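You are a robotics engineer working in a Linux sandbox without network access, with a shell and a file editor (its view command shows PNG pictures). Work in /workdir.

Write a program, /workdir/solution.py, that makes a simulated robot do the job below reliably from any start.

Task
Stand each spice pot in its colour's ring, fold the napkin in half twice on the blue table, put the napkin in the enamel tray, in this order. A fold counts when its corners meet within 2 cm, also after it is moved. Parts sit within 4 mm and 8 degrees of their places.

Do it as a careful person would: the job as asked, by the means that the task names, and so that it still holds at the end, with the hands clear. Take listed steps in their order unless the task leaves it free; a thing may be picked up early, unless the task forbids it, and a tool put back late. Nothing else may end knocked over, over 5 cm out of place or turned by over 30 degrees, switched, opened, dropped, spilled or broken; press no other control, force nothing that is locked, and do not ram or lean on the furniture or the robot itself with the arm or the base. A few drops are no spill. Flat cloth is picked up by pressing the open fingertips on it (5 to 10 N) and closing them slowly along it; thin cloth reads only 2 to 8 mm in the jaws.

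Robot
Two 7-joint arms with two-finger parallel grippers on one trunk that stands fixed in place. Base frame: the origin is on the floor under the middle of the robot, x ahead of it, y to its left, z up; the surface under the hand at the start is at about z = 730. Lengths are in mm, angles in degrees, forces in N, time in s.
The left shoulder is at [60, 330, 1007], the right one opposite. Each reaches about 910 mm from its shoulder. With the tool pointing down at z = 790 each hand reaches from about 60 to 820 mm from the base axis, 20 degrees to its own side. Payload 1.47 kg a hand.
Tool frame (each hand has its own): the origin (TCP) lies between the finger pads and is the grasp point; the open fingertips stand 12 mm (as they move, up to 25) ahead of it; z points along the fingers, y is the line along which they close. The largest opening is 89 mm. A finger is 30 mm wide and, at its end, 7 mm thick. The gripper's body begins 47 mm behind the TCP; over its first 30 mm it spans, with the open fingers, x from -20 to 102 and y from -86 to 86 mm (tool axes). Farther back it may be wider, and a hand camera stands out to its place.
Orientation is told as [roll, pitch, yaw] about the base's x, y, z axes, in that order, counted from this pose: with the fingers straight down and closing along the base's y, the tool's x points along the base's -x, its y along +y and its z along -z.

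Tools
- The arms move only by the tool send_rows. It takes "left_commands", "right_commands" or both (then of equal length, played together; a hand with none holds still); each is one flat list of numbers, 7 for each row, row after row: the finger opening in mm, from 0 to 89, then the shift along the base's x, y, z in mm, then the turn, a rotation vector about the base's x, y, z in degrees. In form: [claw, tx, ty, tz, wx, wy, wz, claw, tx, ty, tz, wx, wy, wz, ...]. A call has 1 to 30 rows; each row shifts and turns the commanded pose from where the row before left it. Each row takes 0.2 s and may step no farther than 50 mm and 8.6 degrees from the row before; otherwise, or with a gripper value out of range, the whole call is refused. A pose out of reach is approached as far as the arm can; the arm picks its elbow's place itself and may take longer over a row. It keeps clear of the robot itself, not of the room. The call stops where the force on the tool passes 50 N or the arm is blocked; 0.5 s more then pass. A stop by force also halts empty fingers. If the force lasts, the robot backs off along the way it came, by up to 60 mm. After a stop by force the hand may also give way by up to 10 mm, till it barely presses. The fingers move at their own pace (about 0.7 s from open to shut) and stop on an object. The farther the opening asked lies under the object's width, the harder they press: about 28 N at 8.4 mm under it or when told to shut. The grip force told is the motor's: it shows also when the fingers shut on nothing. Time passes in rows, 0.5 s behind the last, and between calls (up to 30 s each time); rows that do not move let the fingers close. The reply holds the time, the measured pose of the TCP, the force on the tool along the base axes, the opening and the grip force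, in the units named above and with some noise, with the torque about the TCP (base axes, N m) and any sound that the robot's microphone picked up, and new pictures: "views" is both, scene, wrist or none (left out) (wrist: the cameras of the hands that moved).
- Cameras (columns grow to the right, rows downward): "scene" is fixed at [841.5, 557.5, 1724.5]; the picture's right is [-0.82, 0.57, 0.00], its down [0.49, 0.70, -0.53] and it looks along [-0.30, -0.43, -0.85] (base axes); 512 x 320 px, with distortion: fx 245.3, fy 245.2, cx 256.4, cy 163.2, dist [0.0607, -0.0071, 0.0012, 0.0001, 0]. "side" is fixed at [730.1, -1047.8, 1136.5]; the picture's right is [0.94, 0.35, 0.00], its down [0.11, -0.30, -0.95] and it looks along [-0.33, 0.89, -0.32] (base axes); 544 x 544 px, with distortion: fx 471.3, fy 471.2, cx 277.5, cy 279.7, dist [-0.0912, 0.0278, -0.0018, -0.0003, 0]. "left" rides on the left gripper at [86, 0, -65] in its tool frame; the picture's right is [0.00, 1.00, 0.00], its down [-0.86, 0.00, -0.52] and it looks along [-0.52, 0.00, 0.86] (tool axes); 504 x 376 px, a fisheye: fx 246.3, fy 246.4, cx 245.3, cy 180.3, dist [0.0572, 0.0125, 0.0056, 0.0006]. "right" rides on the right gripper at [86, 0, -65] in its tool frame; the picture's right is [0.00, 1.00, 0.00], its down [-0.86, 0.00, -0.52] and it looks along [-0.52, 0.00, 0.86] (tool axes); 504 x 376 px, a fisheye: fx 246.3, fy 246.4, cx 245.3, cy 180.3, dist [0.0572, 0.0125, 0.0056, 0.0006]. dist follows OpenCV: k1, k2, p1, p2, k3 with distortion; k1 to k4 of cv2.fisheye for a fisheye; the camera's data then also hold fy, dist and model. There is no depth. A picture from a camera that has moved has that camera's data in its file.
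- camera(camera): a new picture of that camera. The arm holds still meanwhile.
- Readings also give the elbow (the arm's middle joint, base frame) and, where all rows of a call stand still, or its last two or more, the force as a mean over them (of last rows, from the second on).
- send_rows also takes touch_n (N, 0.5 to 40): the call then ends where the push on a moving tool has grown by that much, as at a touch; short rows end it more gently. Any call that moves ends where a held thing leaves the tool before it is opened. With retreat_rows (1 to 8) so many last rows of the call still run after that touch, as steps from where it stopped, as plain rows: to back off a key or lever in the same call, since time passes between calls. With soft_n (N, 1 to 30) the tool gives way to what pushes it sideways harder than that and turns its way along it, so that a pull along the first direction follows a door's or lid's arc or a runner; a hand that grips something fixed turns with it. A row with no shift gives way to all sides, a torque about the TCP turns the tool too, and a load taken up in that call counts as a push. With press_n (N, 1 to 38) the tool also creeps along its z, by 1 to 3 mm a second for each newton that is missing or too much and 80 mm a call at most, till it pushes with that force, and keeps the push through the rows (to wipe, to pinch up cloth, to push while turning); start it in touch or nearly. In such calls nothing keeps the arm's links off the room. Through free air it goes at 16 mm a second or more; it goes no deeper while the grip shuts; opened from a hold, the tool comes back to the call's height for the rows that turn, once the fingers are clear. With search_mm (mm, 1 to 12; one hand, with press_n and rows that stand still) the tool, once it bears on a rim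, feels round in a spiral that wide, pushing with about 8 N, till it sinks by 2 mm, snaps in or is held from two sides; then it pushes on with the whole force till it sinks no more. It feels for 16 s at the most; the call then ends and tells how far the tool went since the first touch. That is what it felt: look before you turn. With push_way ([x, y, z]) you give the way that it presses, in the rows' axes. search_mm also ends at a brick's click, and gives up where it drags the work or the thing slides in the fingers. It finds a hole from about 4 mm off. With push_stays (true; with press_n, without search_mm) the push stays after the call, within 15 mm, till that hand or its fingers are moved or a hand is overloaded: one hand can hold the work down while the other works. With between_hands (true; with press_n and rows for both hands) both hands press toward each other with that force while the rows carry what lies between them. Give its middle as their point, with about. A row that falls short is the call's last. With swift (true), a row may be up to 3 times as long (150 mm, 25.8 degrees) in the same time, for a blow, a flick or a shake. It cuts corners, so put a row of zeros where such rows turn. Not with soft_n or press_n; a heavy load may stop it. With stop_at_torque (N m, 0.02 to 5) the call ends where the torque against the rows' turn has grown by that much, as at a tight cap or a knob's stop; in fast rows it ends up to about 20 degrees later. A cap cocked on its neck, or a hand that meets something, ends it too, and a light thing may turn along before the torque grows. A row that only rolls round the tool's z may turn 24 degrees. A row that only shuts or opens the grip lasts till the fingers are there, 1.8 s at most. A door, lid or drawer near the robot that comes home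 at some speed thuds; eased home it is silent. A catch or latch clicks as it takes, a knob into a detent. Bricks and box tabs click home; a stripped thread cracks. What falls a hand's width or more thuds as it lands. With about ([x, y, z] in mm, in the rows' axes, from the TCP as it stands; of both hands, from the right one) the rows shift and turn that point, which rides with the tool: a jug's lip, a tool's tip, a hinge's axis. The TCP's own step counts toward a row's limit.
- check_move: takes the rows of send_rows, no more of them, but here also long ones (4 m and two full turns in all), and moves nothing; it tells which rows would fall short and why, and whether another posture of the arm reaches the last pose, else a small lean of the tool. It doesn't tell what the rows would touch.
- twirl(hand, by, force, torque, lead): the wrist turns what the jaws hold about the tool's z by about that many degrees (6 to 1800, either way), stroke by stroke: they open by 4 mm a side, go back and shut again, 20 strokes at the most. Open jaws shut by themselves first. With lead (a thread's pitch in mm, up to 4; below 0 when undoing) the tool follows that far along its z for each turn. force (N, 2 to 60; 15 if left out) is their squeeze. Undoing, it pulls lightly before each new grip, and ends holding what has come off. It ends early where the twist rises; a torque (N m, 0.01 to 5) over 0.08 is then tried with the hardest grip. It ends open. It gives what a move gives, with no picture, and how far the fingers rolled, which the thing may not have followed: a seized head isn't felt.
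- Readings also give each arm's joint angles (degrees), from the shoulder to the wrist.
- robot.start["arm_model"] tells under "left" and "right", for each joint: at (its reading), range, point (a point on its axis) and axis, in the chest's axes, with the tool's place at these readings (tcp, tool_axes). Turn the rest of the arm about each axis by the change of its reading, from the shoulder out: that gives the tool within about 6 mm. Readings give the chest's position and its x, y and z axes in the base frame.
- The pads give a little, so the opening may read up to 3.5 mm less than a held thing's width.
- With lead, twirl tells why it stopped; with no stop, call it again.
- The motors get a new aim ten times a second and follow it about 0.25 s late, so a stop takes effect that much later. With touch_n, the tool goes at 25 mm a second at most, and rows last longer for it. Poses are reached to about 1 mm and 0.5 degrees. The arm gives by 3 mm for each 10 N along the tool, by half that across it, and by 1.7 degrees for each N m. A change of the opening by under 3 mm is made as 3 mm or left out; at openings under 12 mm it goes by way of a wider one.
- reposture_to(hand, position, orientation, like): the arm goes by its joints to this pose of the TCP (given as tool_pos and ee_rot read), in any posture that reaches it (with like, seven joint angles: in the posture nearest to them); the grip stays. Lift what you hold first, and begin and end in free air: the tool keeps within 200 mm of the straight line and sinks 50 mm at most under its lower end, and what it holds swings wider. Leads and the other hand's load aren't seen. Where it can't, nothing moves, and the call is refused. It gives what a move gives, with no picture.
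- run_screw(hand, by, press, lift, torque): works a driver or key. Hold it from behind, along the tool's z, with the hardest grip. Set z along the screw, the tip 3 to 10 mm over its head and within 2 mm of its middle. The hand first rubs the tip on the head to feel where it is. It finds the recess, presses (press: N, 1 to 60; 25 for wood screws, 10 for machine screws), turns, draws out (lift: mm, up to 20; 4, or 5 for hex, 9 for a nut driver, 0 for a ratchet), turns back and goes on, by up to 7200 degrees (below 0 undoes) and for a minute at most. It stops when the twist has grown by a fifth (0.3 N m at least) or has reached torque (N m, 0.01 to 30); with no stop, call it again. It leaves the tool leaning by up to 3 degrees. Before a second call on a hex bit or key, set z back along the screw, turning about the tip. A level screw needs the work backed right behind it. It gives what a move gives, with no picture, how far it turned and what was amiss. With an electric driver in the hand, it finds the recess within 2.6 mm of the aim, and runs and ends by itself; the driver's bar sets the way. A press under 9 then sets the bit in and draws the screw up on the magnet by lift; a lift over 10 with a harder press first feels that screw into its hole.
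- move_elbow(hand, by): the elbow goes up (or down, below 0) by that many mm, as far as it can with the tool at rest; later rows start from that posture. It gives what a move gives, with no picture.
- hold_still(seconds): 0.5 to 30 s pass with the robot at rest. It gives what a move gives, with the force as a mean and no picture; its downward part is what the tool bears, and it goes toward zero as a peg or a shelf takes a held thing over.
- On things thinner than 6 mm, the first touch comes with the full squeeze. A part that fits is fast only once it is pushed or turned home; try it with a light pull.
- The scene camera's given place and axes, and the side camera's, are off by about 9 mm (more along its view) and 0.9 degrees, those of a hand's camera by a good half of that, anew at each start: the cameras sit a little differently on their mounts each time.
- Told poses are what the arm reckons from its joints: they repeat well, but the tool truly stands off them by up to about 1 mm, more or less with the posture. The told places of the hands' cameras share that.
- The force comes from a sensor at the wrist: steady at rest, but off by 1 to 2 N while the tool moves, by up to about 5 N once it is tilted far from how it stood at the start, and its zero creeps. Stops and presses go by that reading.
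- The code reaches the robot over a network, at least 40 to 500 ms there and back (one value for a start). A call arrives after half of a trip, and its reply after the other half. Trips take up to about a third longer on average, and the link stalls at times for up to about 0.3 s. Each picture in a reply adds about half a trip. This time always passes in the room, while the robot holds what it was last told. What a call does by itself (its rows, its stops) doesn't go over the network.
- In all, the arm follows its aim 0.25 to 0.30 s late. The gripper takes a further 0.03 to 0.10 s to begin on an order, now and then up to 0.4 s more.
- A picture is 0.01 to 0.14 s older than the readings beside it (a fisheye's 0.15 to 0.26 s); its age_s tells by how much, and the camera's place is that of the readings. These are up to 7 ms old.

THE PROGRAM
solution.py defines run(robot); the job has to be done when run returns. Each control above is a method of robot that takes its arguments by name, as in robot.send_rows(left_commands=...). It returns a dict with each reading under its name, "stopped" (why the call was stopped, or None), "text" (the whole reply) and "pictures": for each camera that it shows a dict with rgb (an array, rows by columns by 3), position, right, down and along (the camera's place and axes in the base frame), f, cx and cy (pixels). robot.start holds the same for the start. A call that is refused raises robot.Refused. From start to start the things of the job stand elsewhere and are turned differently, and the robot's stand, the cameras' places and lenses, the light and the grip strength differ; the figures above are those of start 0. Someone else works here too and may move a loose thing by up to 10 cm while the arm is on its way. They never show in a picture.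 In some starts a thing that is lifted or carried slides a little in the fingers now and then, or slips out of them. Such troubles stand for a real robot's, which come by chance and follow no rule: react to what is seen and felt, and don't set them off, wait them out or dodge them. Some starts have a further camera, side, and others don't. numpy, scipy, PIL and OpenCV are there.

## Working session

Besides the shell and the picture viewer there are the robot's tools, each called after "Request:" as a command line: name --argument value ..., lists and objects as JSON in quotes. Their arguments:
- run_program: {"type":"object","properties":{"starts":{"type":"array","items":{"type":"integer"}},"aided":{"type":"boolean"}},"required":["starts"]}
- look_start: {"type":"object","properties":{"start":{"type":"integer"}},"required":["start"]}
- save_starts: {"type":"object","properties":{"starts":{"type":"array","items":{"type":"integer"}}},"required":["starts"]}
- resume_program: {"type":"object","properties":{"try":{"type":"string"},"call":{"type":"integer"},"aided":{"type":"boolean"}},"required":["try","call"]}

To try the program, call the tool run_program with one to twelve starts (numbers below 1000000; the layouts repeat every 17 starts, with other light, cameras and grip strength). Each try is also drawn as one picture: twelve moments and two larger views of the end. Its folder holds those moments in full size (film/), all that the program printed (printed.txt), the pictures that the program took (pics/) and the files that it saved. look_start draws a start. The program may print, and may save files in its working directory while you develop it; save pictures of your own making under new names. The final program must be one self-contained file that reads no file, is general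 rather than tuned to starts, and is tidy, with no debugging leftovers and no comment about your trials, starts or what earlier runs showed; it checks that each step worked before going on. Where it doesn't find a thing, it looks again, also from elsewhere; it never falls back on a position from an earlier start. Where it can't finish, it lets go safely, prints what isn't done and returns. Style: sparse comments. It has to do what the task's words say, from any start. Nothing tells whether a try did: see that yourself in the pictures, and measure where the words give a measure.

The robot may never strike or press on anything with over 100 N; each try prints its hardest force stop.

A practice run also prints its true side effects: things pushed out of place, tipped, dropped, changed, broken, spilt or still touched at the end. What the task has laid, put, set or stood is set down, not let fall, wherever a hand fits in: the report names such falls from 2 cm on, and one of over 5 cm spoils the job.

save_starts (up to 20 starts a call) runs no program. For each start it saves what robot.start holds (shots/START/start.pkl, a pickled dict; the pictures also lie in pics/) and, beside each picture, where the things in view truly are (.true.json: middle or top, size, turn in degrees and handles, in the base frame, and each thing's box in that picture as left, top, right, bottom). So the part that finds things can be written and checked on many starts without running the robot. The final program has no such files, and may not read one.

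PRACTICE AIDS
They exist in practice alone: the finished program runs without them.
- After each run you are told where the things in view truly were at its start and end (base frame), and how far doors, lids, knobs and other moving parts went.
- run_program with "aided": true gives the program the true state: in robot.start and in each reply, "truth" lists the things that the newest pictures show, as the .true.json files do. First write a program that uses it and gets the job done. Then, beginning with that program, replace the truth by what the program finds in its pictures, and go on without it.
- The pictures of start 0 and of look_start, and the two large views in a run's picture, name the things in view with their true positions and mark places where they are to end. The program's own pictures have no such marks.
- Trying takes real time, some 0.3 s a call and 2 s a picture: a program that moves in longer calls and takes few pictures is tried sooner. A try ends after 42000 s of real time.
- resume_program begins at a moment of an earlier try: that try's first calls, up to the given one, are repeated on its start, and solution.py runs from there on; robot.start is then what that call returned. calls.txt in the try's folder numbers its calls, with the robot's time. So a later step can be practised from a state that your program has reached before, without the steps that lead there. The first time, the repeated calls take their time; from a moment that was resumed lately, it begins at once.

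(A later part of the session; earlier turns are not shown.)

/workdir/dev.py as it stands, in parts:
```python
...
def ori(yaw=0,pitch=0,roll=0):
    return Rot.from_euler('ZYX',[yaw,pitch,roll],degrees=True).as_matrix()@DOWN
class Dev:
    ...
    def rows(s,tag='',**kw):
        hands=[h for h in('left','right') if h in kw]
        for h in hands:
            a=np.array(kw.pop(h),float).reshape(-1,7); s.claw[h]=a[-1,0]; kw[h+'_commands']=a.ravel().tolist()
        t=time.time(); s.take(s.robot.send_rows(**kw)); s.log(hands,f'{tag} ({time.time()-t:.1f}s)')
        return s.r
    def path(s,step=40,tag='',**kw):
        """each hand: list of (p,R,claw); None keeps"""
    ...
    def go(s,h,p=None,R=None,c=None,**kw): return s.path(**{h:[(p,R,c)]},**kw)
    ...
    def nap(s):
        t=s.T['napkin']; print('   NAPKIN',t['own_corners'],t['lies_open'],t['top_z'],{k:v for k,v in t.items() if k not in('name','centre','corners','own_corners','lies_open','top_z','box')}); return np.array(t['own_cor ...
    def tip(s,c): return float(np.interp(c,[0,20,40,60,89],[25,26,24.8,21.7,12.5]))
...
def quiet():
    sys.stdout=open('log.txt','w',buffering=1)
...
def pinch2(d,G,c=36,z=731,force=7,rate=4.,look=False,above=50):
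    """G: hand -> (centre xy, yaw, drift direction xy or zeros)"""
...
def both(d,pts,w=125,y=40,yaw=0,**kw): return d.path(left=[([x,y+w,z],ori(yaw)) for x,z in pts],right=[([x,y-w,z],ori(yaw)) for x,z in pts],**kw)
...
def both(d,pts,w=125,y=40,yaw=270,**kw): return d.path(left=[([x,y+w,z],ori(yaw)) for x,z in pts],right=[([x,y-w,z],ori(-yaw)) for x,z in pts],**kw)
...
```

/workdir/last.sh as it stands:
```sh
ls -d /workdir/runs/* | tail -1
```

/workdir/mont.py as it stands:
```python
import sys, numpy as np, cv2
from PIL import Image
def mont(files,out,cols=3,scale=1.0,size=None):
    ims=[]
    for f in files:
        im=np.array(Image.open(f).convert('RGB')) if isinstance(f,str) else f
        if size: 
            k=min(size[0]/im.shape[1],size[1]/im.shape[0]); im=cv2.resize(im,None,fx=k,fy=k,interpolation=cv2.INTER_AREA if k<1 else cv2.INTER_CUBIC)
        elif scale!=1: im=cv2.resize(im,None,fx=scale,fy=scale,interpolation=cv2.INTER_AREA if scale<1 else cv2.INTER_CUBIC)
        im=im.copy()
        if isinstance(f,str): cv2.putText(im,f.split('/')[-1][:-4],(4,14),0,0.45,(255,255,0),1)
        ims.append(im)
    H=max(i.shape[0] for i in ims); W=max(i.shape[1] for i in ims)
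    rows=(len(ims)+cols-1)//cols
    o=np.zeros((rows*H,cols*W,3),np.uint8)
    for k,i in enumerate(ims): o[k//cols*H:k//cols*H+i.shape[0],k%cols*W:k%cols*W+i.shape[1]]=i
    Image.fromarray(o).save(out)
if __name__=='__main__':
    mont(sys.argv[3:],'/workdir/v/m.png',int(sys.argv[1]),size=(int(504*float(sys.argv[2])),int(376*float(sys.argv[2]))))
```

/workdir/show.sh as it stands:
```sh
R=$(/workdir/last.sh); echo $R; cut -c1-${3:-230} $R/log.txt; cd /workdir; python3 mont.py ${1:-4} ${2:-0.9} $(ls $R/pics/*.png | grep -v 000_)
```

View /workdir/v/m.png

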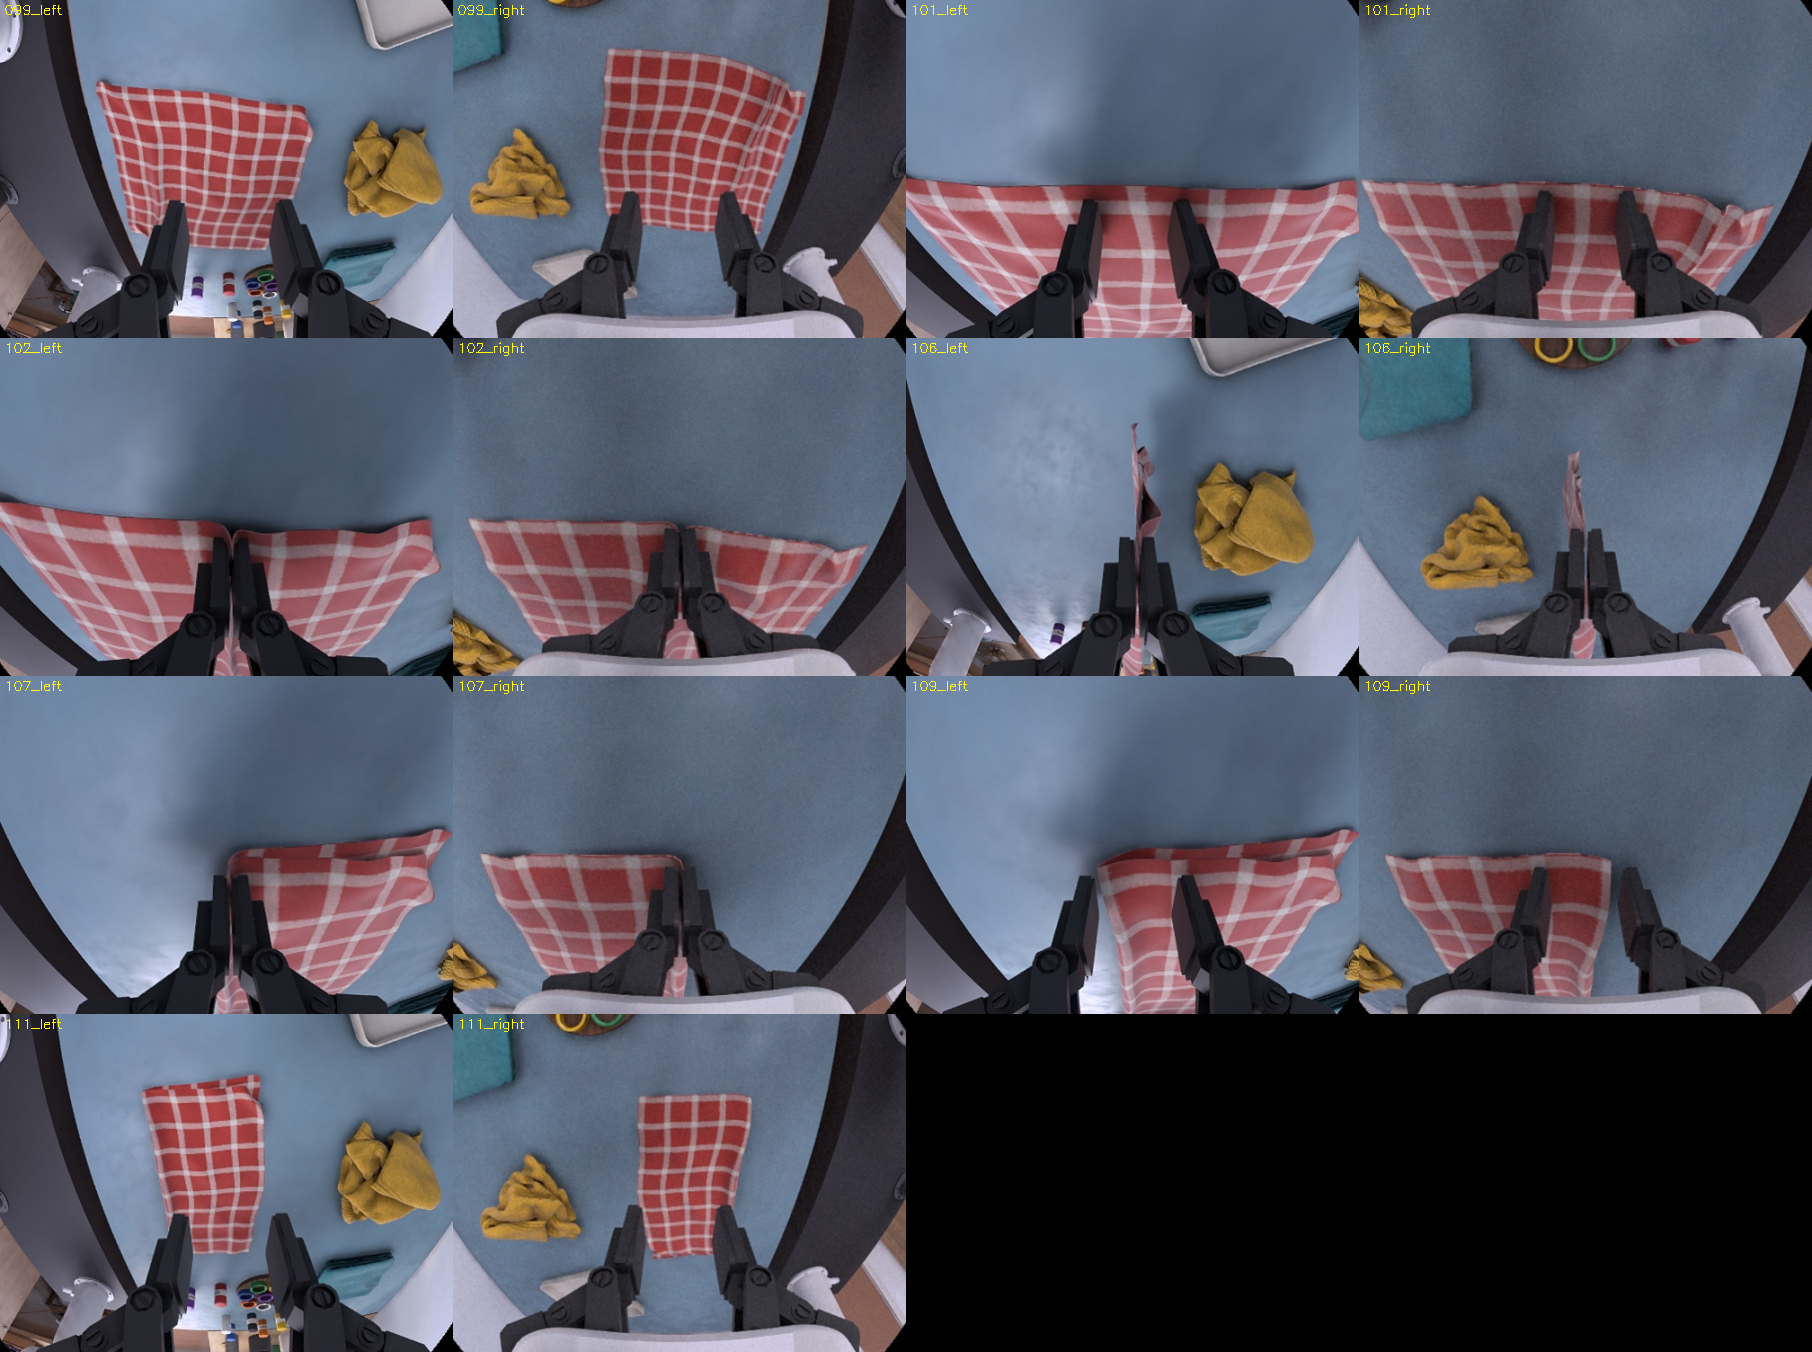

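```bash
cd /workdir && cat > solution.py <<'E'
import sys; sys.path.insert(0,'/workdir')
from dev import *
def run(robot):
    quiet(); d=Dev(robot); C=d.nap()[:,:2]
    d.path(left=[([520,170,900],ori(225))],right=[([330,-110,900],ori(-315))])
    d.path(left=[([540,40,850],ori(183))],right=[([300,20,850],ori(3))],views='wrist')
    print(d.r['left_joint angles'],d.r['right_joint angles'])
    for k in range(6):
        r=robot.check_move(left_commands=[40,-40-5*k,0,-90,0,0,0],right_commands=[40,40+5*k,0,-90,0,0,0]); print(160-10*k,r['text'][:200])
    pinch2(d,{'left':([480,33],183,[0,0]),'right':([358,27],3,[0,0])},c=48,rate=6,z=734,force=10,look=True); C=d.nap()[:,:2]
    d.path(left=[([480,33,850],)],right=[([358,27,850],)],views='wrist',step=20); d.nap()
    d.path(left=[([480,33,950],)],right=[([358,27,950],)],views='wrist',step=20); d.nap()
E
```

```text
(no output)
```

Request:
resume_program --try "014_start5" --call 78 --aided true

```text
start 5: the program ran to its end; ended at 181 s after 13 calls; force stops 0; side effects: none; picture: runs/015_start5/film.png
truly, at the start (base frame, mm): spice stand middle [548.0, -306.0, 743.0], turned -89.0 degrees; salt pot middle [447.0, -472.0, 758.0], turned 93.0 degrees; pepper pot middle [526.0, -462.0, 758.0], turned -37.0 degrees; chilli pot middle [431.0, -278.0, 758.0], turned -115.0 degrees; turmeric pot middle [618.0, -467.0, 758.0], turned 65.0 degrees; coriander pot middle [743.0, -465.0, 758.0], turned -32.0 degrees; cumin pot middle [463.0, -546.0, 758.0], turned -77.0 degrees; ginger pot middle [567.0, -519.0, 758.0], turned -179.0 degrees; cloves pot middle [350.0, -302.0, 758.0], turned 116.0 degrees; napkin middle [679.0, 411.0, 749.0], its own corners [[565.0, 458.0, 735.0], [634.0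, 261.0, 735.0], [787.0, 335.0, 735.0], [718.0, 545.0, 735.0]], 39% lying open; blue table top [640.0, 45.0, 730.0], turned -90.0 degrees; linen tray top [681.0, 411.0, 734.0], turned -64.0 degrees; folded teal t-shirt middle [778.0, -262.0, 761.0], turned -89.0 degrees; folded teal t-shirt middle [789.0, -269.0, 740.0], turned -91.0 degrees
truly, at the end (base frame, mm): spice stand middle [548.0, -306.0, 743.0], turned -89.0 degrees; salt pot middle [447.0, -472.0, 758.0], turned 93.0 degrees; pepper pot middle [526.0, -462.0, 758.0], turned -37.0 degrees; chilli pot middle [431.0, -278.0, 758.0], turned -115.0 degrees; turmeric pot middle [618.0, -467.0, 758.0], turned 65.0 degrees; coriander pot middle [743.0, -465.0, 758.0], turned -32.0 degrees; cumin pot middle [463.0, -546.0, 758.0], turned -77.0 degrees; ginger pot middle [567.0, -519.0, 758.0], turned -179.0 degrees; cloves pot middle [350.0, -302.0, 758.0], turned 116.0 degrees; napkin middle [413.0, 26.0, 732.0], its own corners [[485.0, 205.0, 737.0], [491.0, -124.0, 731.0], [491.0, -142.0, 731.0], [470.0, 171.0, 732.0]], 52% lying open; blue table top [640.0, 45.0, 730.0], turned -90.0 degrees; linen tray top [681.0, 411.0, 734.0], turned -64.0 degrees; yellow t-shirt middle [730.0, 53.0, 763.0], its own corners (two of the hem, then the upper outer ends) [[677.0, -26.0, 732.0], [657.0, 149.0, 735.0], [725.0, 120.0, 731.0], [733.0, 31.0, 731.0]], the middle of its top edge [747.0, 117.0, 732.0], 18% lying open; folded teal t-shirt middle [778.0, -262.0, 761.0], turned -89.0 degrees; folded teal t-shirt middle [789.0, -269.0, 740.0], turned -91.0 degrees; enamel tray middle [681.0, 411.0, 742.0], turned -64.0 degrees
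```

```bash
cd /workdir && ./show.sh 4 0.9
```

```text
/workdir/runs/015_start5
   NAPKIN [[485.0, 205.0, 737.0], [491.0, -124.0, 731.0], [491.0, -142.0, 731.0], [470.0, 171.0, 732.0]] 0.52 747.0 {}
 (1.2s) t 171.3  | l [519.3, 170.1, 899.7] y-135.4 F[-0.3, 0.2, -0.5] gap 40.0 g0.1 | r [329.2, -110.5, 899.8] y44.9 F[-0.2, 0.0, 0.2] gap 40.0 g0.1
 (2.2s) t 173.1  | l [540.1, 39.7, 849.5] y-176.8 F[-0.3, 0.4, -0.3] gap 40.0 g0.1 | r [306.7, -3.5, 859.4] y11.0 F[0.3, 0.0, 0.1] gap 40.0 g0.1
     > right hand out of reach, approached as far as the arm can: row 6 (row 6: the arm would meet the robot's body; short by 24.0 mm and 7.0 degrees)
[-114.7, -30.7, 140.5, 103.5, 23.4, 54.3, 19.0] [-41.4, -64.6, 81.3, 132.8, 65.3, 79.0, 175.3]
160 every row is in reach
150 every row is in reach
140 every row is in reach
130 every row is in reach
120 every row is in reach
110 every row is in reach
 (1.0s) t 175.1  | l [480.0, 32.4, 808.8] y-177.0 F[-0.5, -0.2, -0.2] gap 48.0 g0.1 | r [331.0, 11.3, 834.8] y7.3 F[0.0, 0.0, 0.1] gap 48.0 g0.1
     > right hand out of reach, approached as far as the arm can: row 2 (row 2: the arm would meet the robot's body; short by 40.0 mm and 4.0 degrees)
press (1.9s) t 176.3  | l [479.4, 32.6, 793.9] y-177.1 F[-0.2, 0.1, -0.4] gap 48.0 g0.1 | r [330.8, 11.5, 822.3] y7.3 F[0.3, -0.1, 0.4] gap 48.0 g0.1
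pinch (2.5s) t 179.0  | l [480.1, 32.8, 778.5] y-177.1 F[-0.3, 0.2, -0.5] gap 0.0 g22.3 | r [330.8, 11.3, 807.5] y7.0 F[0.1, 0.2, 0.4] gap 0.0 g22.5
   NAPKIN [[485.0, 205.0, 737.0], [491.0, -124.0, 731.0], [491.0, -142.0, 731.0], [470.0, 171.0, 732.0]] 0.52 747.0 {}
 (2.1s) t 180.2  | l [479.7, 33.7, 796.4] y-177.1 F[-0.4, 0.1, -0.8] gap 0.0 g22.5 | r [334.7, 13.7, 814.5] y7.0 F[0.1, 0.0, 0.2] gap 0.0 g23.0
     > right hand out of reach, approached as far as the arm can: row 1 (row 1: the arm would meet the other arm; short by 6.0 mm and 0.0 degrees)
   NAPKIN [[485.0, 205.0, 737.0], [491.0, -124.0, 731.0], [491.0, -142.0, 731.0], [470.0, 171.0, 732.0]] 0.52 747.0 {}
 (2.0s) t 181.2  | l [479.7, 32.8, 816.0] y-177.1 F[-0.1, 0.0, -0.4] gap 0.0 g22.4 | r [335.8, 14.1, 821.6] y7.0 F[0.0, 0.3, 0.1] gap 0.0 g22.9
     > right hand out of reach, approached as far as the arm can: row 1 (row 1: the arm would meet the robot's body; short by 10.0 mm and 0.0 degrees)
   NAPKIN [[485.0, 205.0, 737.0], [491.0, -124.0, 731.0], [491.0, -142.0, 731.0], [470.0, 171.0, 732.0]] 0.52 747.0 {}
```

View /workdir/v/m.png

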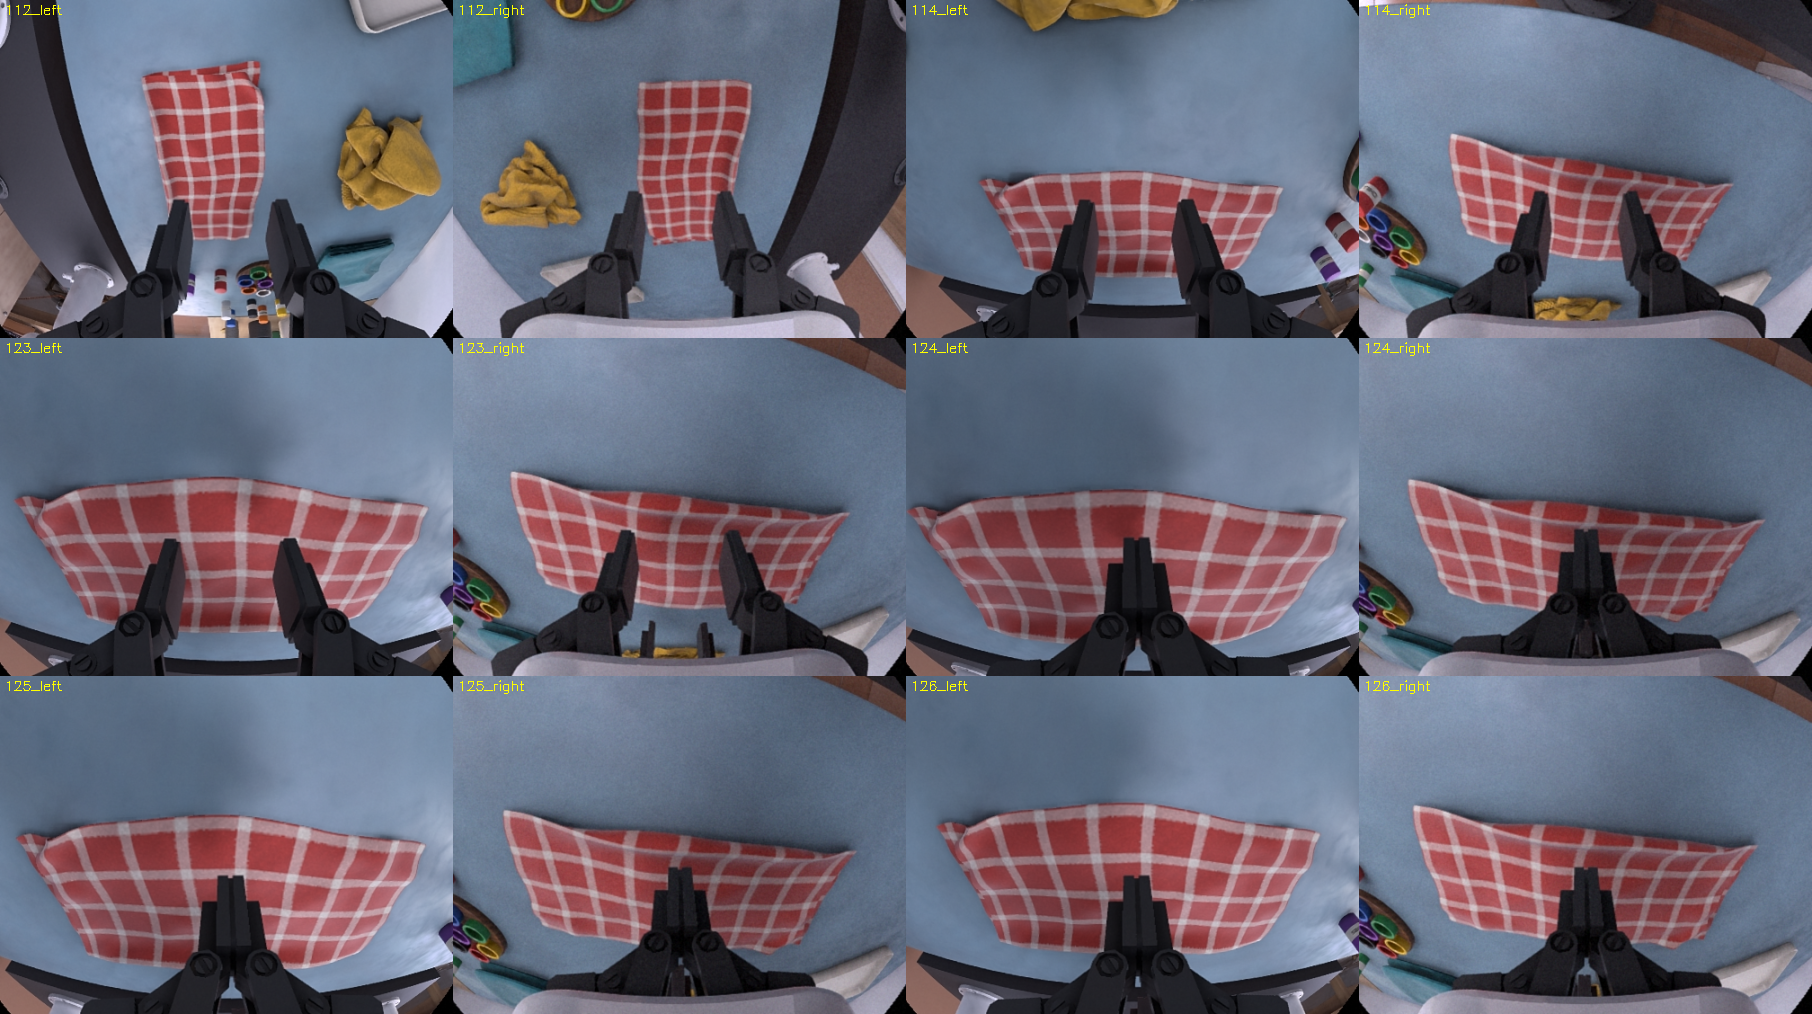

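```bash
cd /workdir && cat > solution.py <<'E'
import sys; sys.path.insert(0,'/workdir')
from dev import *
def run(robot):
    quiet(); d=Dev(robot); C=d.nap()[:,:2]
    for w in (80,70,65,60,55,50,45): both(d,[(440,900)],w=w,y=20)
    print(d.r['left_joint angles'],d.r['right_joint angles'])
    d.path(left=[([520,170,900],ori(225))],right=[([380,-300,950],ori(-180))])
    d.go('left',[500,40,850],ori(183))
    pinch2(d,{'left':([482,33],183,[0,0])},c=48,rate=6,z=734,force=12,look=True); C=d.nap()[:,:2]
    d.path(left=[([480,33,810],)],views='wrist',step=20); d.nap()
    d.go('right',[400,-150,830],ori(-180+20,0),views='wrist')
E
```

```text
(no output)
```

Request:
resume_program --try "014_start5" --call 78 --aided true

```text
start 5: the program ran to its end; ended at 195 s after 14 calls; force stops 0; side effects: napkin is still touched; picture: runs/016_start5/film.png
truly, at the start (base frame, mm): spice stand middle [548.0, -306.0, 743.0], turned -89.0 degrees; salt pot middle [447.0, -472.0, 758.0], turned 93.0 degrees; pepper pot middle [526.0, -462.0, 758.0], turned -37.0 degrees; chilli pot middle [431.0, -278.0, 758.0], turned -115.0 degrees; turmeric pot middle [618.0, -467.0, 758.0], turned 65.0 degrees; coriander pot middle [743.0, -465.0, 758.0], turned -32.0 degrees; cumin pot middle [463.0, -546.0, 758.0], turned -77.0 degrees; ginger pot middle [567.0, -519.0, 758.0], turned -179.0 degrees; cloves pot middle [350.0, -302.0, 758.0], turned 116.0 degrees; napkin middle [679.0, 411.0, 749.0], its own corners [[565.0, 458.0, 735.0], [634.0, 261.0, 735.0], [787.0, 335.0, 735.0], [718.0, 545.0, 735.0]], 39% lying open; blue table top [640.0, 45.0, 730.0], turned -90.0 degrees; linen tray top [681.0, 411.0, 734.0], turned -64.0 degrees; folded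 teal t-shirt middle [778.0, -262.0, 761.0], turned -89.0 degrees; folded teal t-shirt middle [789.0, -269.0, 740.0], turned -91.0 degrees
truly, at the end (base frame, mm): spice stand middle [548.0, -306.0, 743.0], turned -89.0 degrees; salt pot middle [447.0, -472.0, 758.0], turned 93.0 degrees; pepper pot middle [526.0, -462.0, 758.0], turned -37.0 degrees; chilli pot middle [431.0, -278.0, 758.0], turned -115.0 degrees; turmeric pot middle [618.0, -467.0, 758.0], turned 65.0 degrees; coriander pot middle [743.0, -465.0, 758.0], turned -32.0 degrees; cumin pot middle [463.0, -546.0, 758.0], turned -77.0 degrees; ginger pot middle [567.0, -519.0, 758.0], turned -179.0 degrees; cloves pot middle [350.0, -302.0, 758.0], turned 116.0 degrees; napkin middle [424.0, 29.0, 737.0], its own corners [[501.0, 192.0, 737.0], [504.0, -112.0, 731.0], [522.0, -97.0, 731.0], [485.0, 157.0, 732.0]], 48% lying open; blue table top [640.0, 45.0, 730.0], turned -90.0 degrees; linen tray top [681.0, 411.0, 734.0], turned -64.0 degrees; yellow t-shirt middle [730.0, 53.0, 763.0], its own corners (two of the hem, then the upper outer ends) [[677.0, -26.0, 732.0], [657.0, 149.0, 735.0], [725.0, 120.0, 731.0], [733.0, 31.0, 731.0]], the middle of its top edge [747.0, 117.0, 732.0], 18% lying open; folded teal t-shirt middle [778.0, -262.0, 761.0], turned -89.0 degrees; folded teal t-shirt middle [789.0, -269.0, 740.0], turned -91.0 degrees; enamel tray middle [681.0, 411.0, 742.0], turned -64.0 degrees
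```

```bash
cd /workdir && ./show.sh 4 0.9
```

```text
/workdir/runs/016_start5
   NAPKIN [[485.0, 205.0, 737.0], [491.0, -124.0, 731.0], [491.0, -142.0, 731.0], [470.0, 171.0, 732.0]] 0.52 747.0 {}
 (0.9s) t 170.9  | l [439.0, 99.5, 899.2] y-89.9 F[-0.4, 0.1, -0.5] gap 40.0 g0.1 | r [439.5, -59.4, 899.5] y90.1 F[0.0, -0.2, 0.2] gap 40.0 g0.1
 (0.6s) t 171.7  | l [440.0, 89.6, 900.3] y-90.4 F[-0.2, 0.3, -0.6] gap 40.0 g0.1 | r [440.4, -50.4, 900.6] y90.0 F[0.0, 0.1, 0.1] gap 40.0 g0.0
 (0.6s) t 172.5  | l [440.0, 85.4, 900.3] y-89.9 F[-0.2, 0.3, -0.5] gap 40.0 g0.1 | r [439.6, -45.4, 899.7] y90.1 F[-0.1, 0.1, -0.2] gap 40.0 g0.0
 (0.6s) t 173.3  | l [440.7, 79.6, 899.3] y-89.9 F[-0.1, 0.2, -0.6] gap 40.0 g0.1 | r [440.7, -40.0, 899.5] y90.0 F[0.4, -0.1, 0.3] gap 40.0 g0.0
 (0.6s) t 174.1  | l [439.6, 75.7, 900.4] y-89.9 F[-0.2, 0.4, -0.3] gap 40.0 g0.0 | r [439.2, -35.0, 901.2] y89.6 F[0.3, -0.2, 0.1] gap 40.0 g0.0
 (0.6s) t 174.9  | l [441.4, 74.3, 898.9] y-89.9 F[1.2, 7.6, -1.3] gap 40.0 g0.1 | r [441.8, -32.9, 899.4] y90.0 F[-1.2, -7.8, 1.0] gap 40.0 g0.0
 (0.6s) t 175.8  | l [441.3, 74.6, 898.2] y-89.6 F[1.7, 19.4, -3.3] gap 40.0 g0.1 | r [442.1, -31.5, 899.2] y89.9 F[-1.5, -19.2, 2.7] gap 40.0 g0.0
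[-92.7, -4.3, 125.3, 126.1, 6.3, 51.2, 119.1] [14.8, 7.5, 23.4, 120.6, -2.2, 51.9, 129.5]
 (2.0s) t 178.8  | l [517.8, 158.1, 901.7] y-135.6 F[-0.1, -0.1, -0.5] gap 40.0 g0.2 | r [376.0, -290.4, 949.8] y-179.4 F[0.0, 0.0, 0.0] gap 40.0 g0.1
 (1.5s) t 180.8  | l [499.5, 40.3, 850.1] y-177.2 F[-0.1, 0.1, -0.5] gap 40.0 g0.0
 (1.2s) t 182.2  | l [482.6, 33.6, 760.3] y-177.0 F[0.0, 0.3, -0.4] gap 48.0 g0.2
press (3.8s) t 183.5  | l [484.3, 32.5, 754.1] y-177.0 F[-3.2, 2.3, 14.3] gap 49.3 g3.1
pinch (37.8s) t 191.5  | l [485.5, 32.0, 756.4] y-176.7 F[0.2, 0.2, 11.9] gap 7.9 g5.5
   NAPKIN [[506.0, 183.0, 737.0], [504.0, -111.0, 731.0], [510.0, -120.0, 731.0], [487.0, 151.0, 732.0]] 0.47 757.0 {}
 (8.4s) t 193.3  | l [476.8, 34.1, 801.0] y-176.8 F[-0.2, 0.1, -0.6] gap 2.0 g25.7
   NAPKIN [[501.0, 192.0, 737.0], [504.0, -112.0, 731.0], [522.0, -97.0, 731.0], [485.0, 157.0, 732.0]] 0.48 796.0 {}
 (6.6s) t 195.0  | r [400.0, -149.7, 828.8] y-159.9 F[0.2, -0.3, 0.1] gap 40.0 g0.1
```

View /workdir/v/m.png

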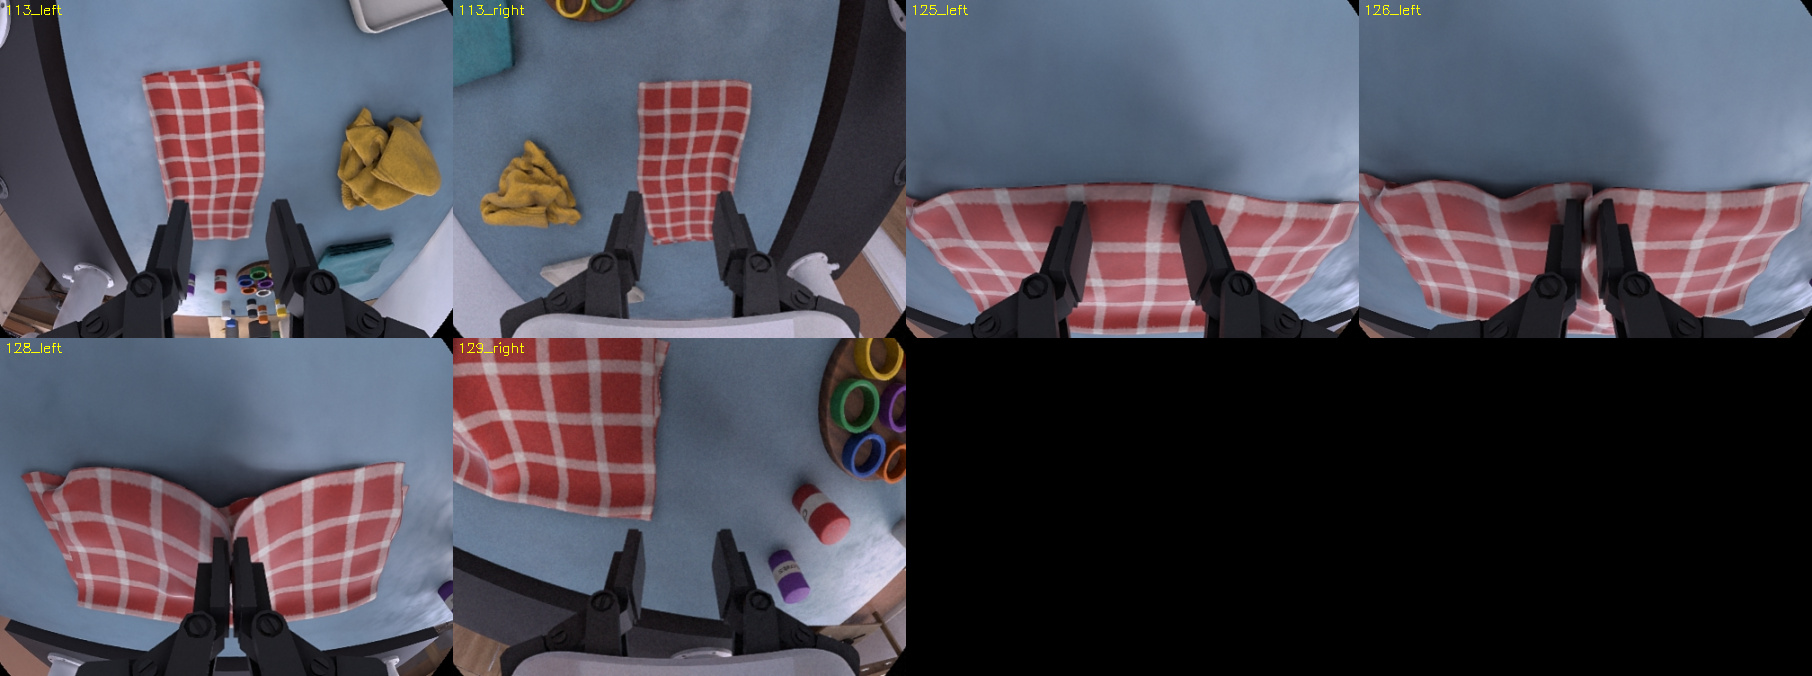

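```bash
cd /workdir && cat > solution.py <<'E'
import sys; sys.path.insert(0,'/workdir')
from dev import *
def run(robot):
    quiet(); d=Dev(robot); C=d.nap()[:,:2]
    for ks in ([42,36],[30,24],[18,12],[6],[0],[0]):
        d.rows(left=[[k,0,0,0,0,0,0] for k in ks],press_n=7,tag=str(ks)); d.nap()
    d.rows(left=[[0,0,0,1,0,0,0]]*2+[[0,0,0,0,0,0,0]]*2,tag='firm',views='wrist'); d.nap()
    d.path(left=[([480,33,810],)],views='wrist',step=10); d.nap()
    d.path(left=[([480,33,950],)],views='wrist',step=20); d.nap()
E
tail -6 runs/016_start5/calls.txt
```

```text
87 180.8 s send_rows
88 182.2 s send_rows
89 183.5 s send_rows
90 191.5 s send_rows
91 193.3 s send_rows
92 195.0 s send_rows
```

Request:
resume_program --try "016_start5" --call 89 --aided true

```text
start 5: the program ran to its end; ended at 200 s after 9 calls; force stops 0; side effects: napkin is still touched; picture: runs/017_start5/film.png
truly, at the start (base frame, mm): spice stand middle [548.0, -306.0, 743.0], turned -89.0 degrees; salt pot middle [447.0, -472.0, 758.0], turned 93.0 degrees; pepper pot middle [526.0, -462.0, 758.0], turned -37.0 degrees; chilli pot middle [431.0, -278.0, 758.0], turned -115.0 degrees; turmeric pot middle [618.0, -467.0, 758.0], turned 65.0 degrees; coriander pot middle [743.0, -465.0, 758.0], turned -32.0 degrees; cumin pot middle [463.0, -546.0, 758.0], turned -77.0 degrees; ginger pot middle [567.0, -519.0, 758.0], turned -179.0 degrees; cloves pot middle [350.0, -302.0, 758.0], turned 116.0 degrees; napkin middle [679.0, 411.0, 749.0], its own corners [[565.0, 458.0, 735.0], [634.0, 261.0, 735.0], [787.0, 335.0, 735.0], [718.0, 545.0, 735.0]], 39% lying open; blue table top [640.0, 45.0, 730.0], turned -90.0 degrees; linen tray top [681.0, 411.0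, 734.0], turned -64.0 degrees; folded teal t-shirt middle [778.0, -262.0, 761.0], turned -89.0 degrees; folded teal t-shirt middle [789.0, -269.0, 740.0], turned -91.0 degrees
truly, at the end (base frame, mm): spice stand middle [548.0, -306.0, 743.0], turned -89.0 degrees; salt pot middle [447.0, -472.0, 758.0], turned 93.0 degrees; pepper pot middle [526.0, -462.0, 758.0], turned -37.0 degrees; chilli pot middle [431.0, -278.0, 758.0], turned -115.0 degrees; turmeric pot middle [618.0, -467.0, 758.0], turned 65.0 degrees; coriander pot middle [743.0, -465.0, 758.0], turned -32.0 degrees; cumin pot middle [463.0, -546.0, 758.0], turned -77.0 degrees; ginger pot middle [567.0, -519.0, 758.0], turned -179.0 degrees; cloves pot middle [350.0, -302.0, 758.0], turned 116.0 degrees; napkin middle [448.0, 33.0, 799.0], its own corners [[500.0, 192.0, 736.0], [499.0, -114.0, 731.0], [487.0, 40.0, 779.0], [465.0, 19.0, 786.0]], 24% lying open; blue table top [640.0, 45.0, 730.0], turned -90.0 degrees; linen tray top [681.0, 411.0, 734.0], turned -64.0 degrees; yellow t-shirt middle [730.0, 53.0, 763.0], its own corners (two of the hem, then the upper outer ends) [[677.0, -26.0, 732.0], [657.0, 149.0, 735.0], [725.0, 120.0, 731.0], [733.0, 31.0, 731.0]], the middle of its top edge [747.0, 117.0, 732.0], 18% lying open; inner sleeve middle [470.0, -665.0, 767.0], turned 0.0 degrees; folded teal t-shirt middle [778.0, -262.0, 761.0], turned -89.0 degrees
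```

```bash
cd /workdir && ./show.sh 4 0.9
```

```text
/workdir/runs/017_start5
   NAPKIN [[486.0, 205.0, 737.0], [491.0, -124.0, 731.0], [491.0, -142.0, 731.0], [471.0, 171.0, 732.0]] 0.53 747.0 {}
[42, 36] (4.5s) t 184.9  | l [484.7, 32.3, 755.5] y-177.0 F[0.2, 0.6, 7.9] gap 35.6 g2.0
   NAPKIN [[492.0, 198.0, 737.0], [495.0, -119.0, 731.0], [495.0, -137.0, 731.0], [477.0, 165.0, 732.0]] 0.51 747.0 {}
[30, 24] (3.7s) t 186.1  | l [484.5, 32.5, 756.4] y-177.0 F[-0.6, 0.7, 8.1] gap 23.1 g1.8
   NAPKIN [[499.0, 190.0, 737.0], [500.0, -114.0, 731.0], [502.0, -129.0, 731.0], [482.0, 158.0, 732.0]] 0.49 748.0 {}
[18, 12] (4.3s) t 187.3  | l [484.4, 32.8, 756.3] y-176.9 F[-0.6, 1.4, 8.0] gap 11.2 g1.4
   NAPKIN [[503.0, 185.0, 737.0], [500.0, -113.0, 731.0], [508.0, -122.0, 731.0], [485.0, 153.0, 732.0]] 0.48 752.0 {}
[6] (4.7s) t 188.4  | l [484.2, 32.1, 756.1] y-177.0 F[-0.5, -0.1, 5.9] gap 5.3 g3.4
   NAPKIN [[503.0, 185.0, 737.0], [500.0, -113.0, 731.0], [509.0, -119.0, 731.0], [485.0, 153.0, 732.0]] 0.48 753.0 {}
[0] (23.7s) t 194.0  | l [484.3, 32.0, 756.0] y-177.0 F[-1.3, 0.7, 8.0] gap 5.3 g3.1
   NAPKIN [[503.0, 185.0, 737.0], [500.0, -113.0, 731.0], [509.0, -119.0, 731.0], [485.0, 153.0, 732.0]] 0.48 753.0 {}
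[0] (4.1s) t 194.8  | l [484.2, 32.0, 756.1] y-177.0 F[-0.9, 0.3, 6.1] gap 5.3 g2.6
   NAPKIN [[503.0, 185.0, 737.0], [500.0, -113.0, 731.0], [509.0, -119.0, 731.0], [485.0, 153.0, 732.0]] 0.48 753.0 {}
firm (7.0s) t 196.2  | l [483.8, 32.0, 756.0] y-177.1 F[0.1, -0.8, 3.6] gap 2.0 g28.4
   NAPKIN [[503.0, 186.0, 737.0], [500.0, -113.0, 731.0], [510.0, -117.0, 731.0], [485.0, 154.0, 732.0]] 0.48 754.0 {}
 (8.4s) t 198.1  | l [478.4, 34.6, 808.1] y-177.0 F[-0.2, 0.0, -0.9] gap 2.0 g27.9
   NAPKIN [[501.0, 191.0, 737.0], [500.0, -114.0, 731.0], [526.0, -83.0, 731.0], [487.0, 152.0, 732.0]] 0.48 801.0 {}
 (9.1s) t 200.3  | l [480.3, 33.4, 949.7] y-176.9 F[-0.4, 0.1, -0.9] gap 2.0 g28.0
   NAPKIN [[500.0, 192.0, 736.0], [499.0, -114.0, 731.0], [486.0, 40.0, 779.0], [468.0, 17.0, 786.0]] 0.24 943.0 {}
```

View /workdir/v/m.png

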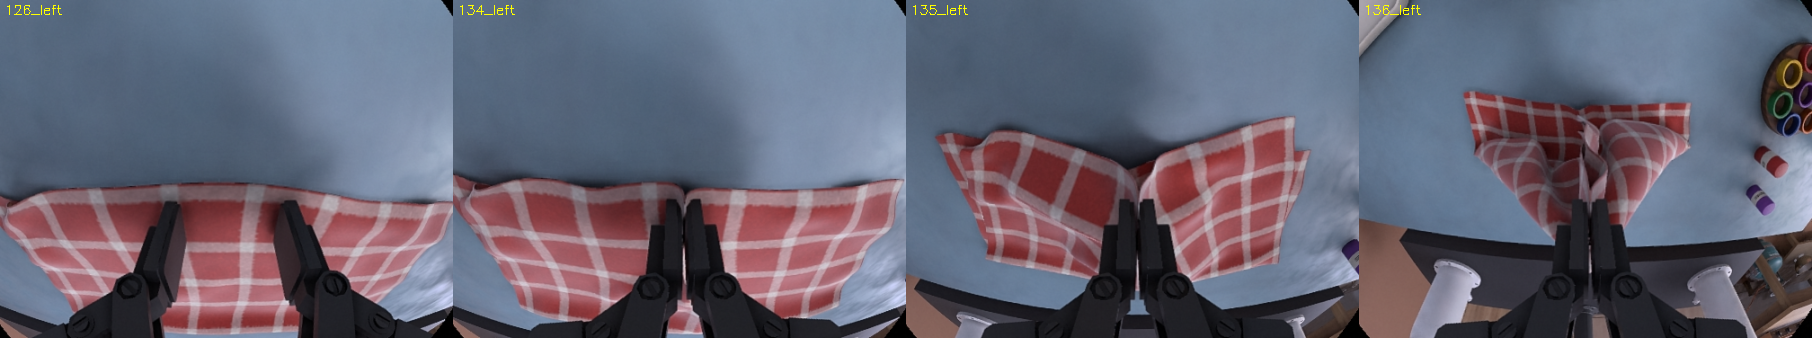

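```bash
cd /workdir && cat >> dev.py <<'E'
def pinch3(d,G,c=72,z=732,force=7,rate=6.,look=False,above=40,last=12):
    W={}
    for h,(p,yaw,u) in G.items():
        R=ori(yaw); p=np.array([p[0],p[1],z+d.tip(c)]); W[h]=[(p+[0,0,above],R,c),(p+[0,0,3],R,c)]
    d.path(**W)
    d.rows(**{h:[[c,0,0,0,0,0,0]]*3 for h in G},press_n=force,tag='press')
    ks=list(np.arange(c-rate,last-1,-rate))
    d.rows(**{h:[[k,u[0]*rate/2,u[1]*rate/2,d.tip(k)-d.tip(k+rate),0,0,0] for k in ks] for h,(p,yaw,u) in G.items()},press_n=force,tag='gather',**({'views':'wrist'} if look else {})); d.nap()
    d.rows(**{h:[[0,0,0,0,0,0,0]]*2 for h in G},tag='shut',**({'views':'wrist'} if look else {})); d.nap()
E
cat > solution.py <<'E'
import sys; sys.path.insert(0,'/workdir')
from dev import *
def run(robot):
    quiet(); d=Dev(robot); C=d.nap()[:,:2]
    pinch3(d,{'left':([480,33],183,[0,0])},c=72,z=734,force=9,look=True)
    d.path(left=[([480,33,810],)],views='wrist',step=10); d.nap()
    d.path(left=[([480,33,950],)],views='wrist',step=20); d.nap()
E
```

```text
(no output)
```

Request:
resume_program --try "016_start5" --call 87 --aided true

```text
start 5: the program ran to its end; ended at 194 s after 6 calls; force stops 0; side effects: napkin is still touched; picture: runs/018_start5/film.png
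truly, at the start (base frame, mm): spice stand middle [548.0, -306.0, 743.0], turned -89.0 degrees; salt pot middle [447.0, -472.0, 758.0], turned 93.0 degrees; pepper pot middle [526.0, -462.0, 758.0], turned -37.0 degrees; chilli pot middle [431.0, -278.0, 758.0], turned -115.0 degrees; turmeric pot middle [618.0, -467.0, 758.0], turned 65.0 degrees; coriander pot middle [743.0, -465.0, 758.0], turned -32.0 degrees; cumin pot middle [463.0, -546.0, 758.0], turned -77.0 degrees; ginger pot middle [567.0, -519.0, 758.0], turned -179.0 degrees; cloves pot middle [350.0, -302.0, 758.0], turned 116.0 degrees; napkin middle [679.0, 411.0, 749.0], its own corners [[565.0, 458.0, 735.0], [634.0, 261.0, 735.0], [787.0, 335.0, 735.0], [718.0, 545.0, 735.0]], 39% lying open; blue table top [640.0, 45.0, 730.0], turned -90.0 degrees; linen tray top [681.0, 411.0, 734.0], turned -64.0 degrees; folded teal t-shirt middle [778.0, -262.0, 761.0], turned -89.0 degrees; folded teal t-shirt middle [789.0, -269.0, 740.0], turned -91.0 degrees
truly, at the end (base frame, mm): spice stand middle [548.0, -306.0, 743.0], turned -89.0 degrees; salt pot middle [447.0, -472.0, 758.0], turned 93.0 degrees; pepper pot middle [526.0, -462.0, 758.0], turned -37.0 degrees; chilli pot middle [431.0, -278.0, 758.0], turned -115.0 degrees; turmeric pot middle [618.0, -467.0, 758.0], turned 65.0 degrees; coriander pot middle [743.0, -465.0, 758.0], turned -32.0 degrees; cumin pot middle [463.0, -546.0, 758.0], turned -77.0 degrees; ginger pot middle [567.0, -519.0, 758.0], turned -179.0 degrees; cloves pot middle [350.0, -302.0, 758.0], turned 116.0 degrees; napkin middle [451.0, 29.0, 800.0], its own corners [[512.0, 175.0, 736.0], [504.0, -101.0, 731.0], [487.0, 67.0, 783.0], [484.0, 34.0, 804.0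]], 25% lying open; blue table top [640.0, 45.0, 730.0], turned -90.0 degrees; linen tray top [681.0, 411.0, 734.0], turned -64.0 degrees; yellow t-shirt middle [730.0, 53.0, 763.0], its own corners (two of the hem, then the upper outer ends) [[677.0, -26.0, 732.0], [657.0, 149.0, 735.0], [725.0, 120.0, 731.0], [733.0, 31.0, 731.0]], the middle of its top edge [747.0, 117.0, 732.0], 18% lying open; inner sleeve middle [470.0, -665.0, 767.0], turned 0.0 degrees; folded teal t-shirt middle [778.0, -262.0, 761.0], turned -89.0 degrees
```

```bash
cd /workdir && ./show.sh 3 1.2
```

```text
/workdir/runs/018_start5
   NAPKIN [[485.0, 205.0, 737.0], [491.0, -124.0, 731.0], [491.0, -142.0, 731.0], [470.0, 171.0, 732.0]] 0.52 747.0 {}
 (1.2s) t 182.0  | l [480.5, 33.3, 754.9] y-176.7 F[-0.3, 0.0, -0.3] gap 71.9 g0.1
press (3.0s) t 183.2  | l [482.0, 32.7, 748.6] y-176.6 F[-2.5, 1.6, 10.2] gap 73.7 g3.2
gather (19.4s) t 188.4  | l [483.1, 32.6, 756.5] y-176.8 F[-0.7, 0.2, 9.3] gap 14.3 g9.1
   NAPKIN [[511.0, 175.0, 737.0], [506.0, -99.0, 731.0], [512.0, -108.0, 731.0], [492.0, 141.0, 732.0]] 0.46 752.0 {}
shut (9.1s) t 190.2  | l [483.1, 32.7, 756.5] y-176.8 F[-0.5, -0.1, 9.2] gap 13.2 g27.6
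   NAPKIN [[511.0, 175.0, 737.0], [506.0, -99.0, 731.0], [512.0, -108.0, 731.0], [492.0, 140.0, 732.0]] 0.46 752.0 {}
 (6.3s) t 192.1  | l [477.0, 33.9, 803.8] y-176.8 F[-0.3, 0.1, -0.7] gap 12.8 g27.6
   NAPKIN [[511.0, 175.0, 737.0], [506.0, -99.0, 731.0], [519.0, -102.0, 731.0], [495.0, 136.0, 732.0]] 0.46 796.0 {}
 (7.0s) t 194.3  | l [480.7, 32.8, 950.1] y-176.8 F[-0.5, 0.0, -1.1] gap 12.8 g27.4
   NAPKIN [[512.0, 175.0, 736.0], [504.0, -101.0, 731.0], [488.0, 68.0, 782.0], [485.0, 35.0, 804.0]] 0.25 943.0 {}
```

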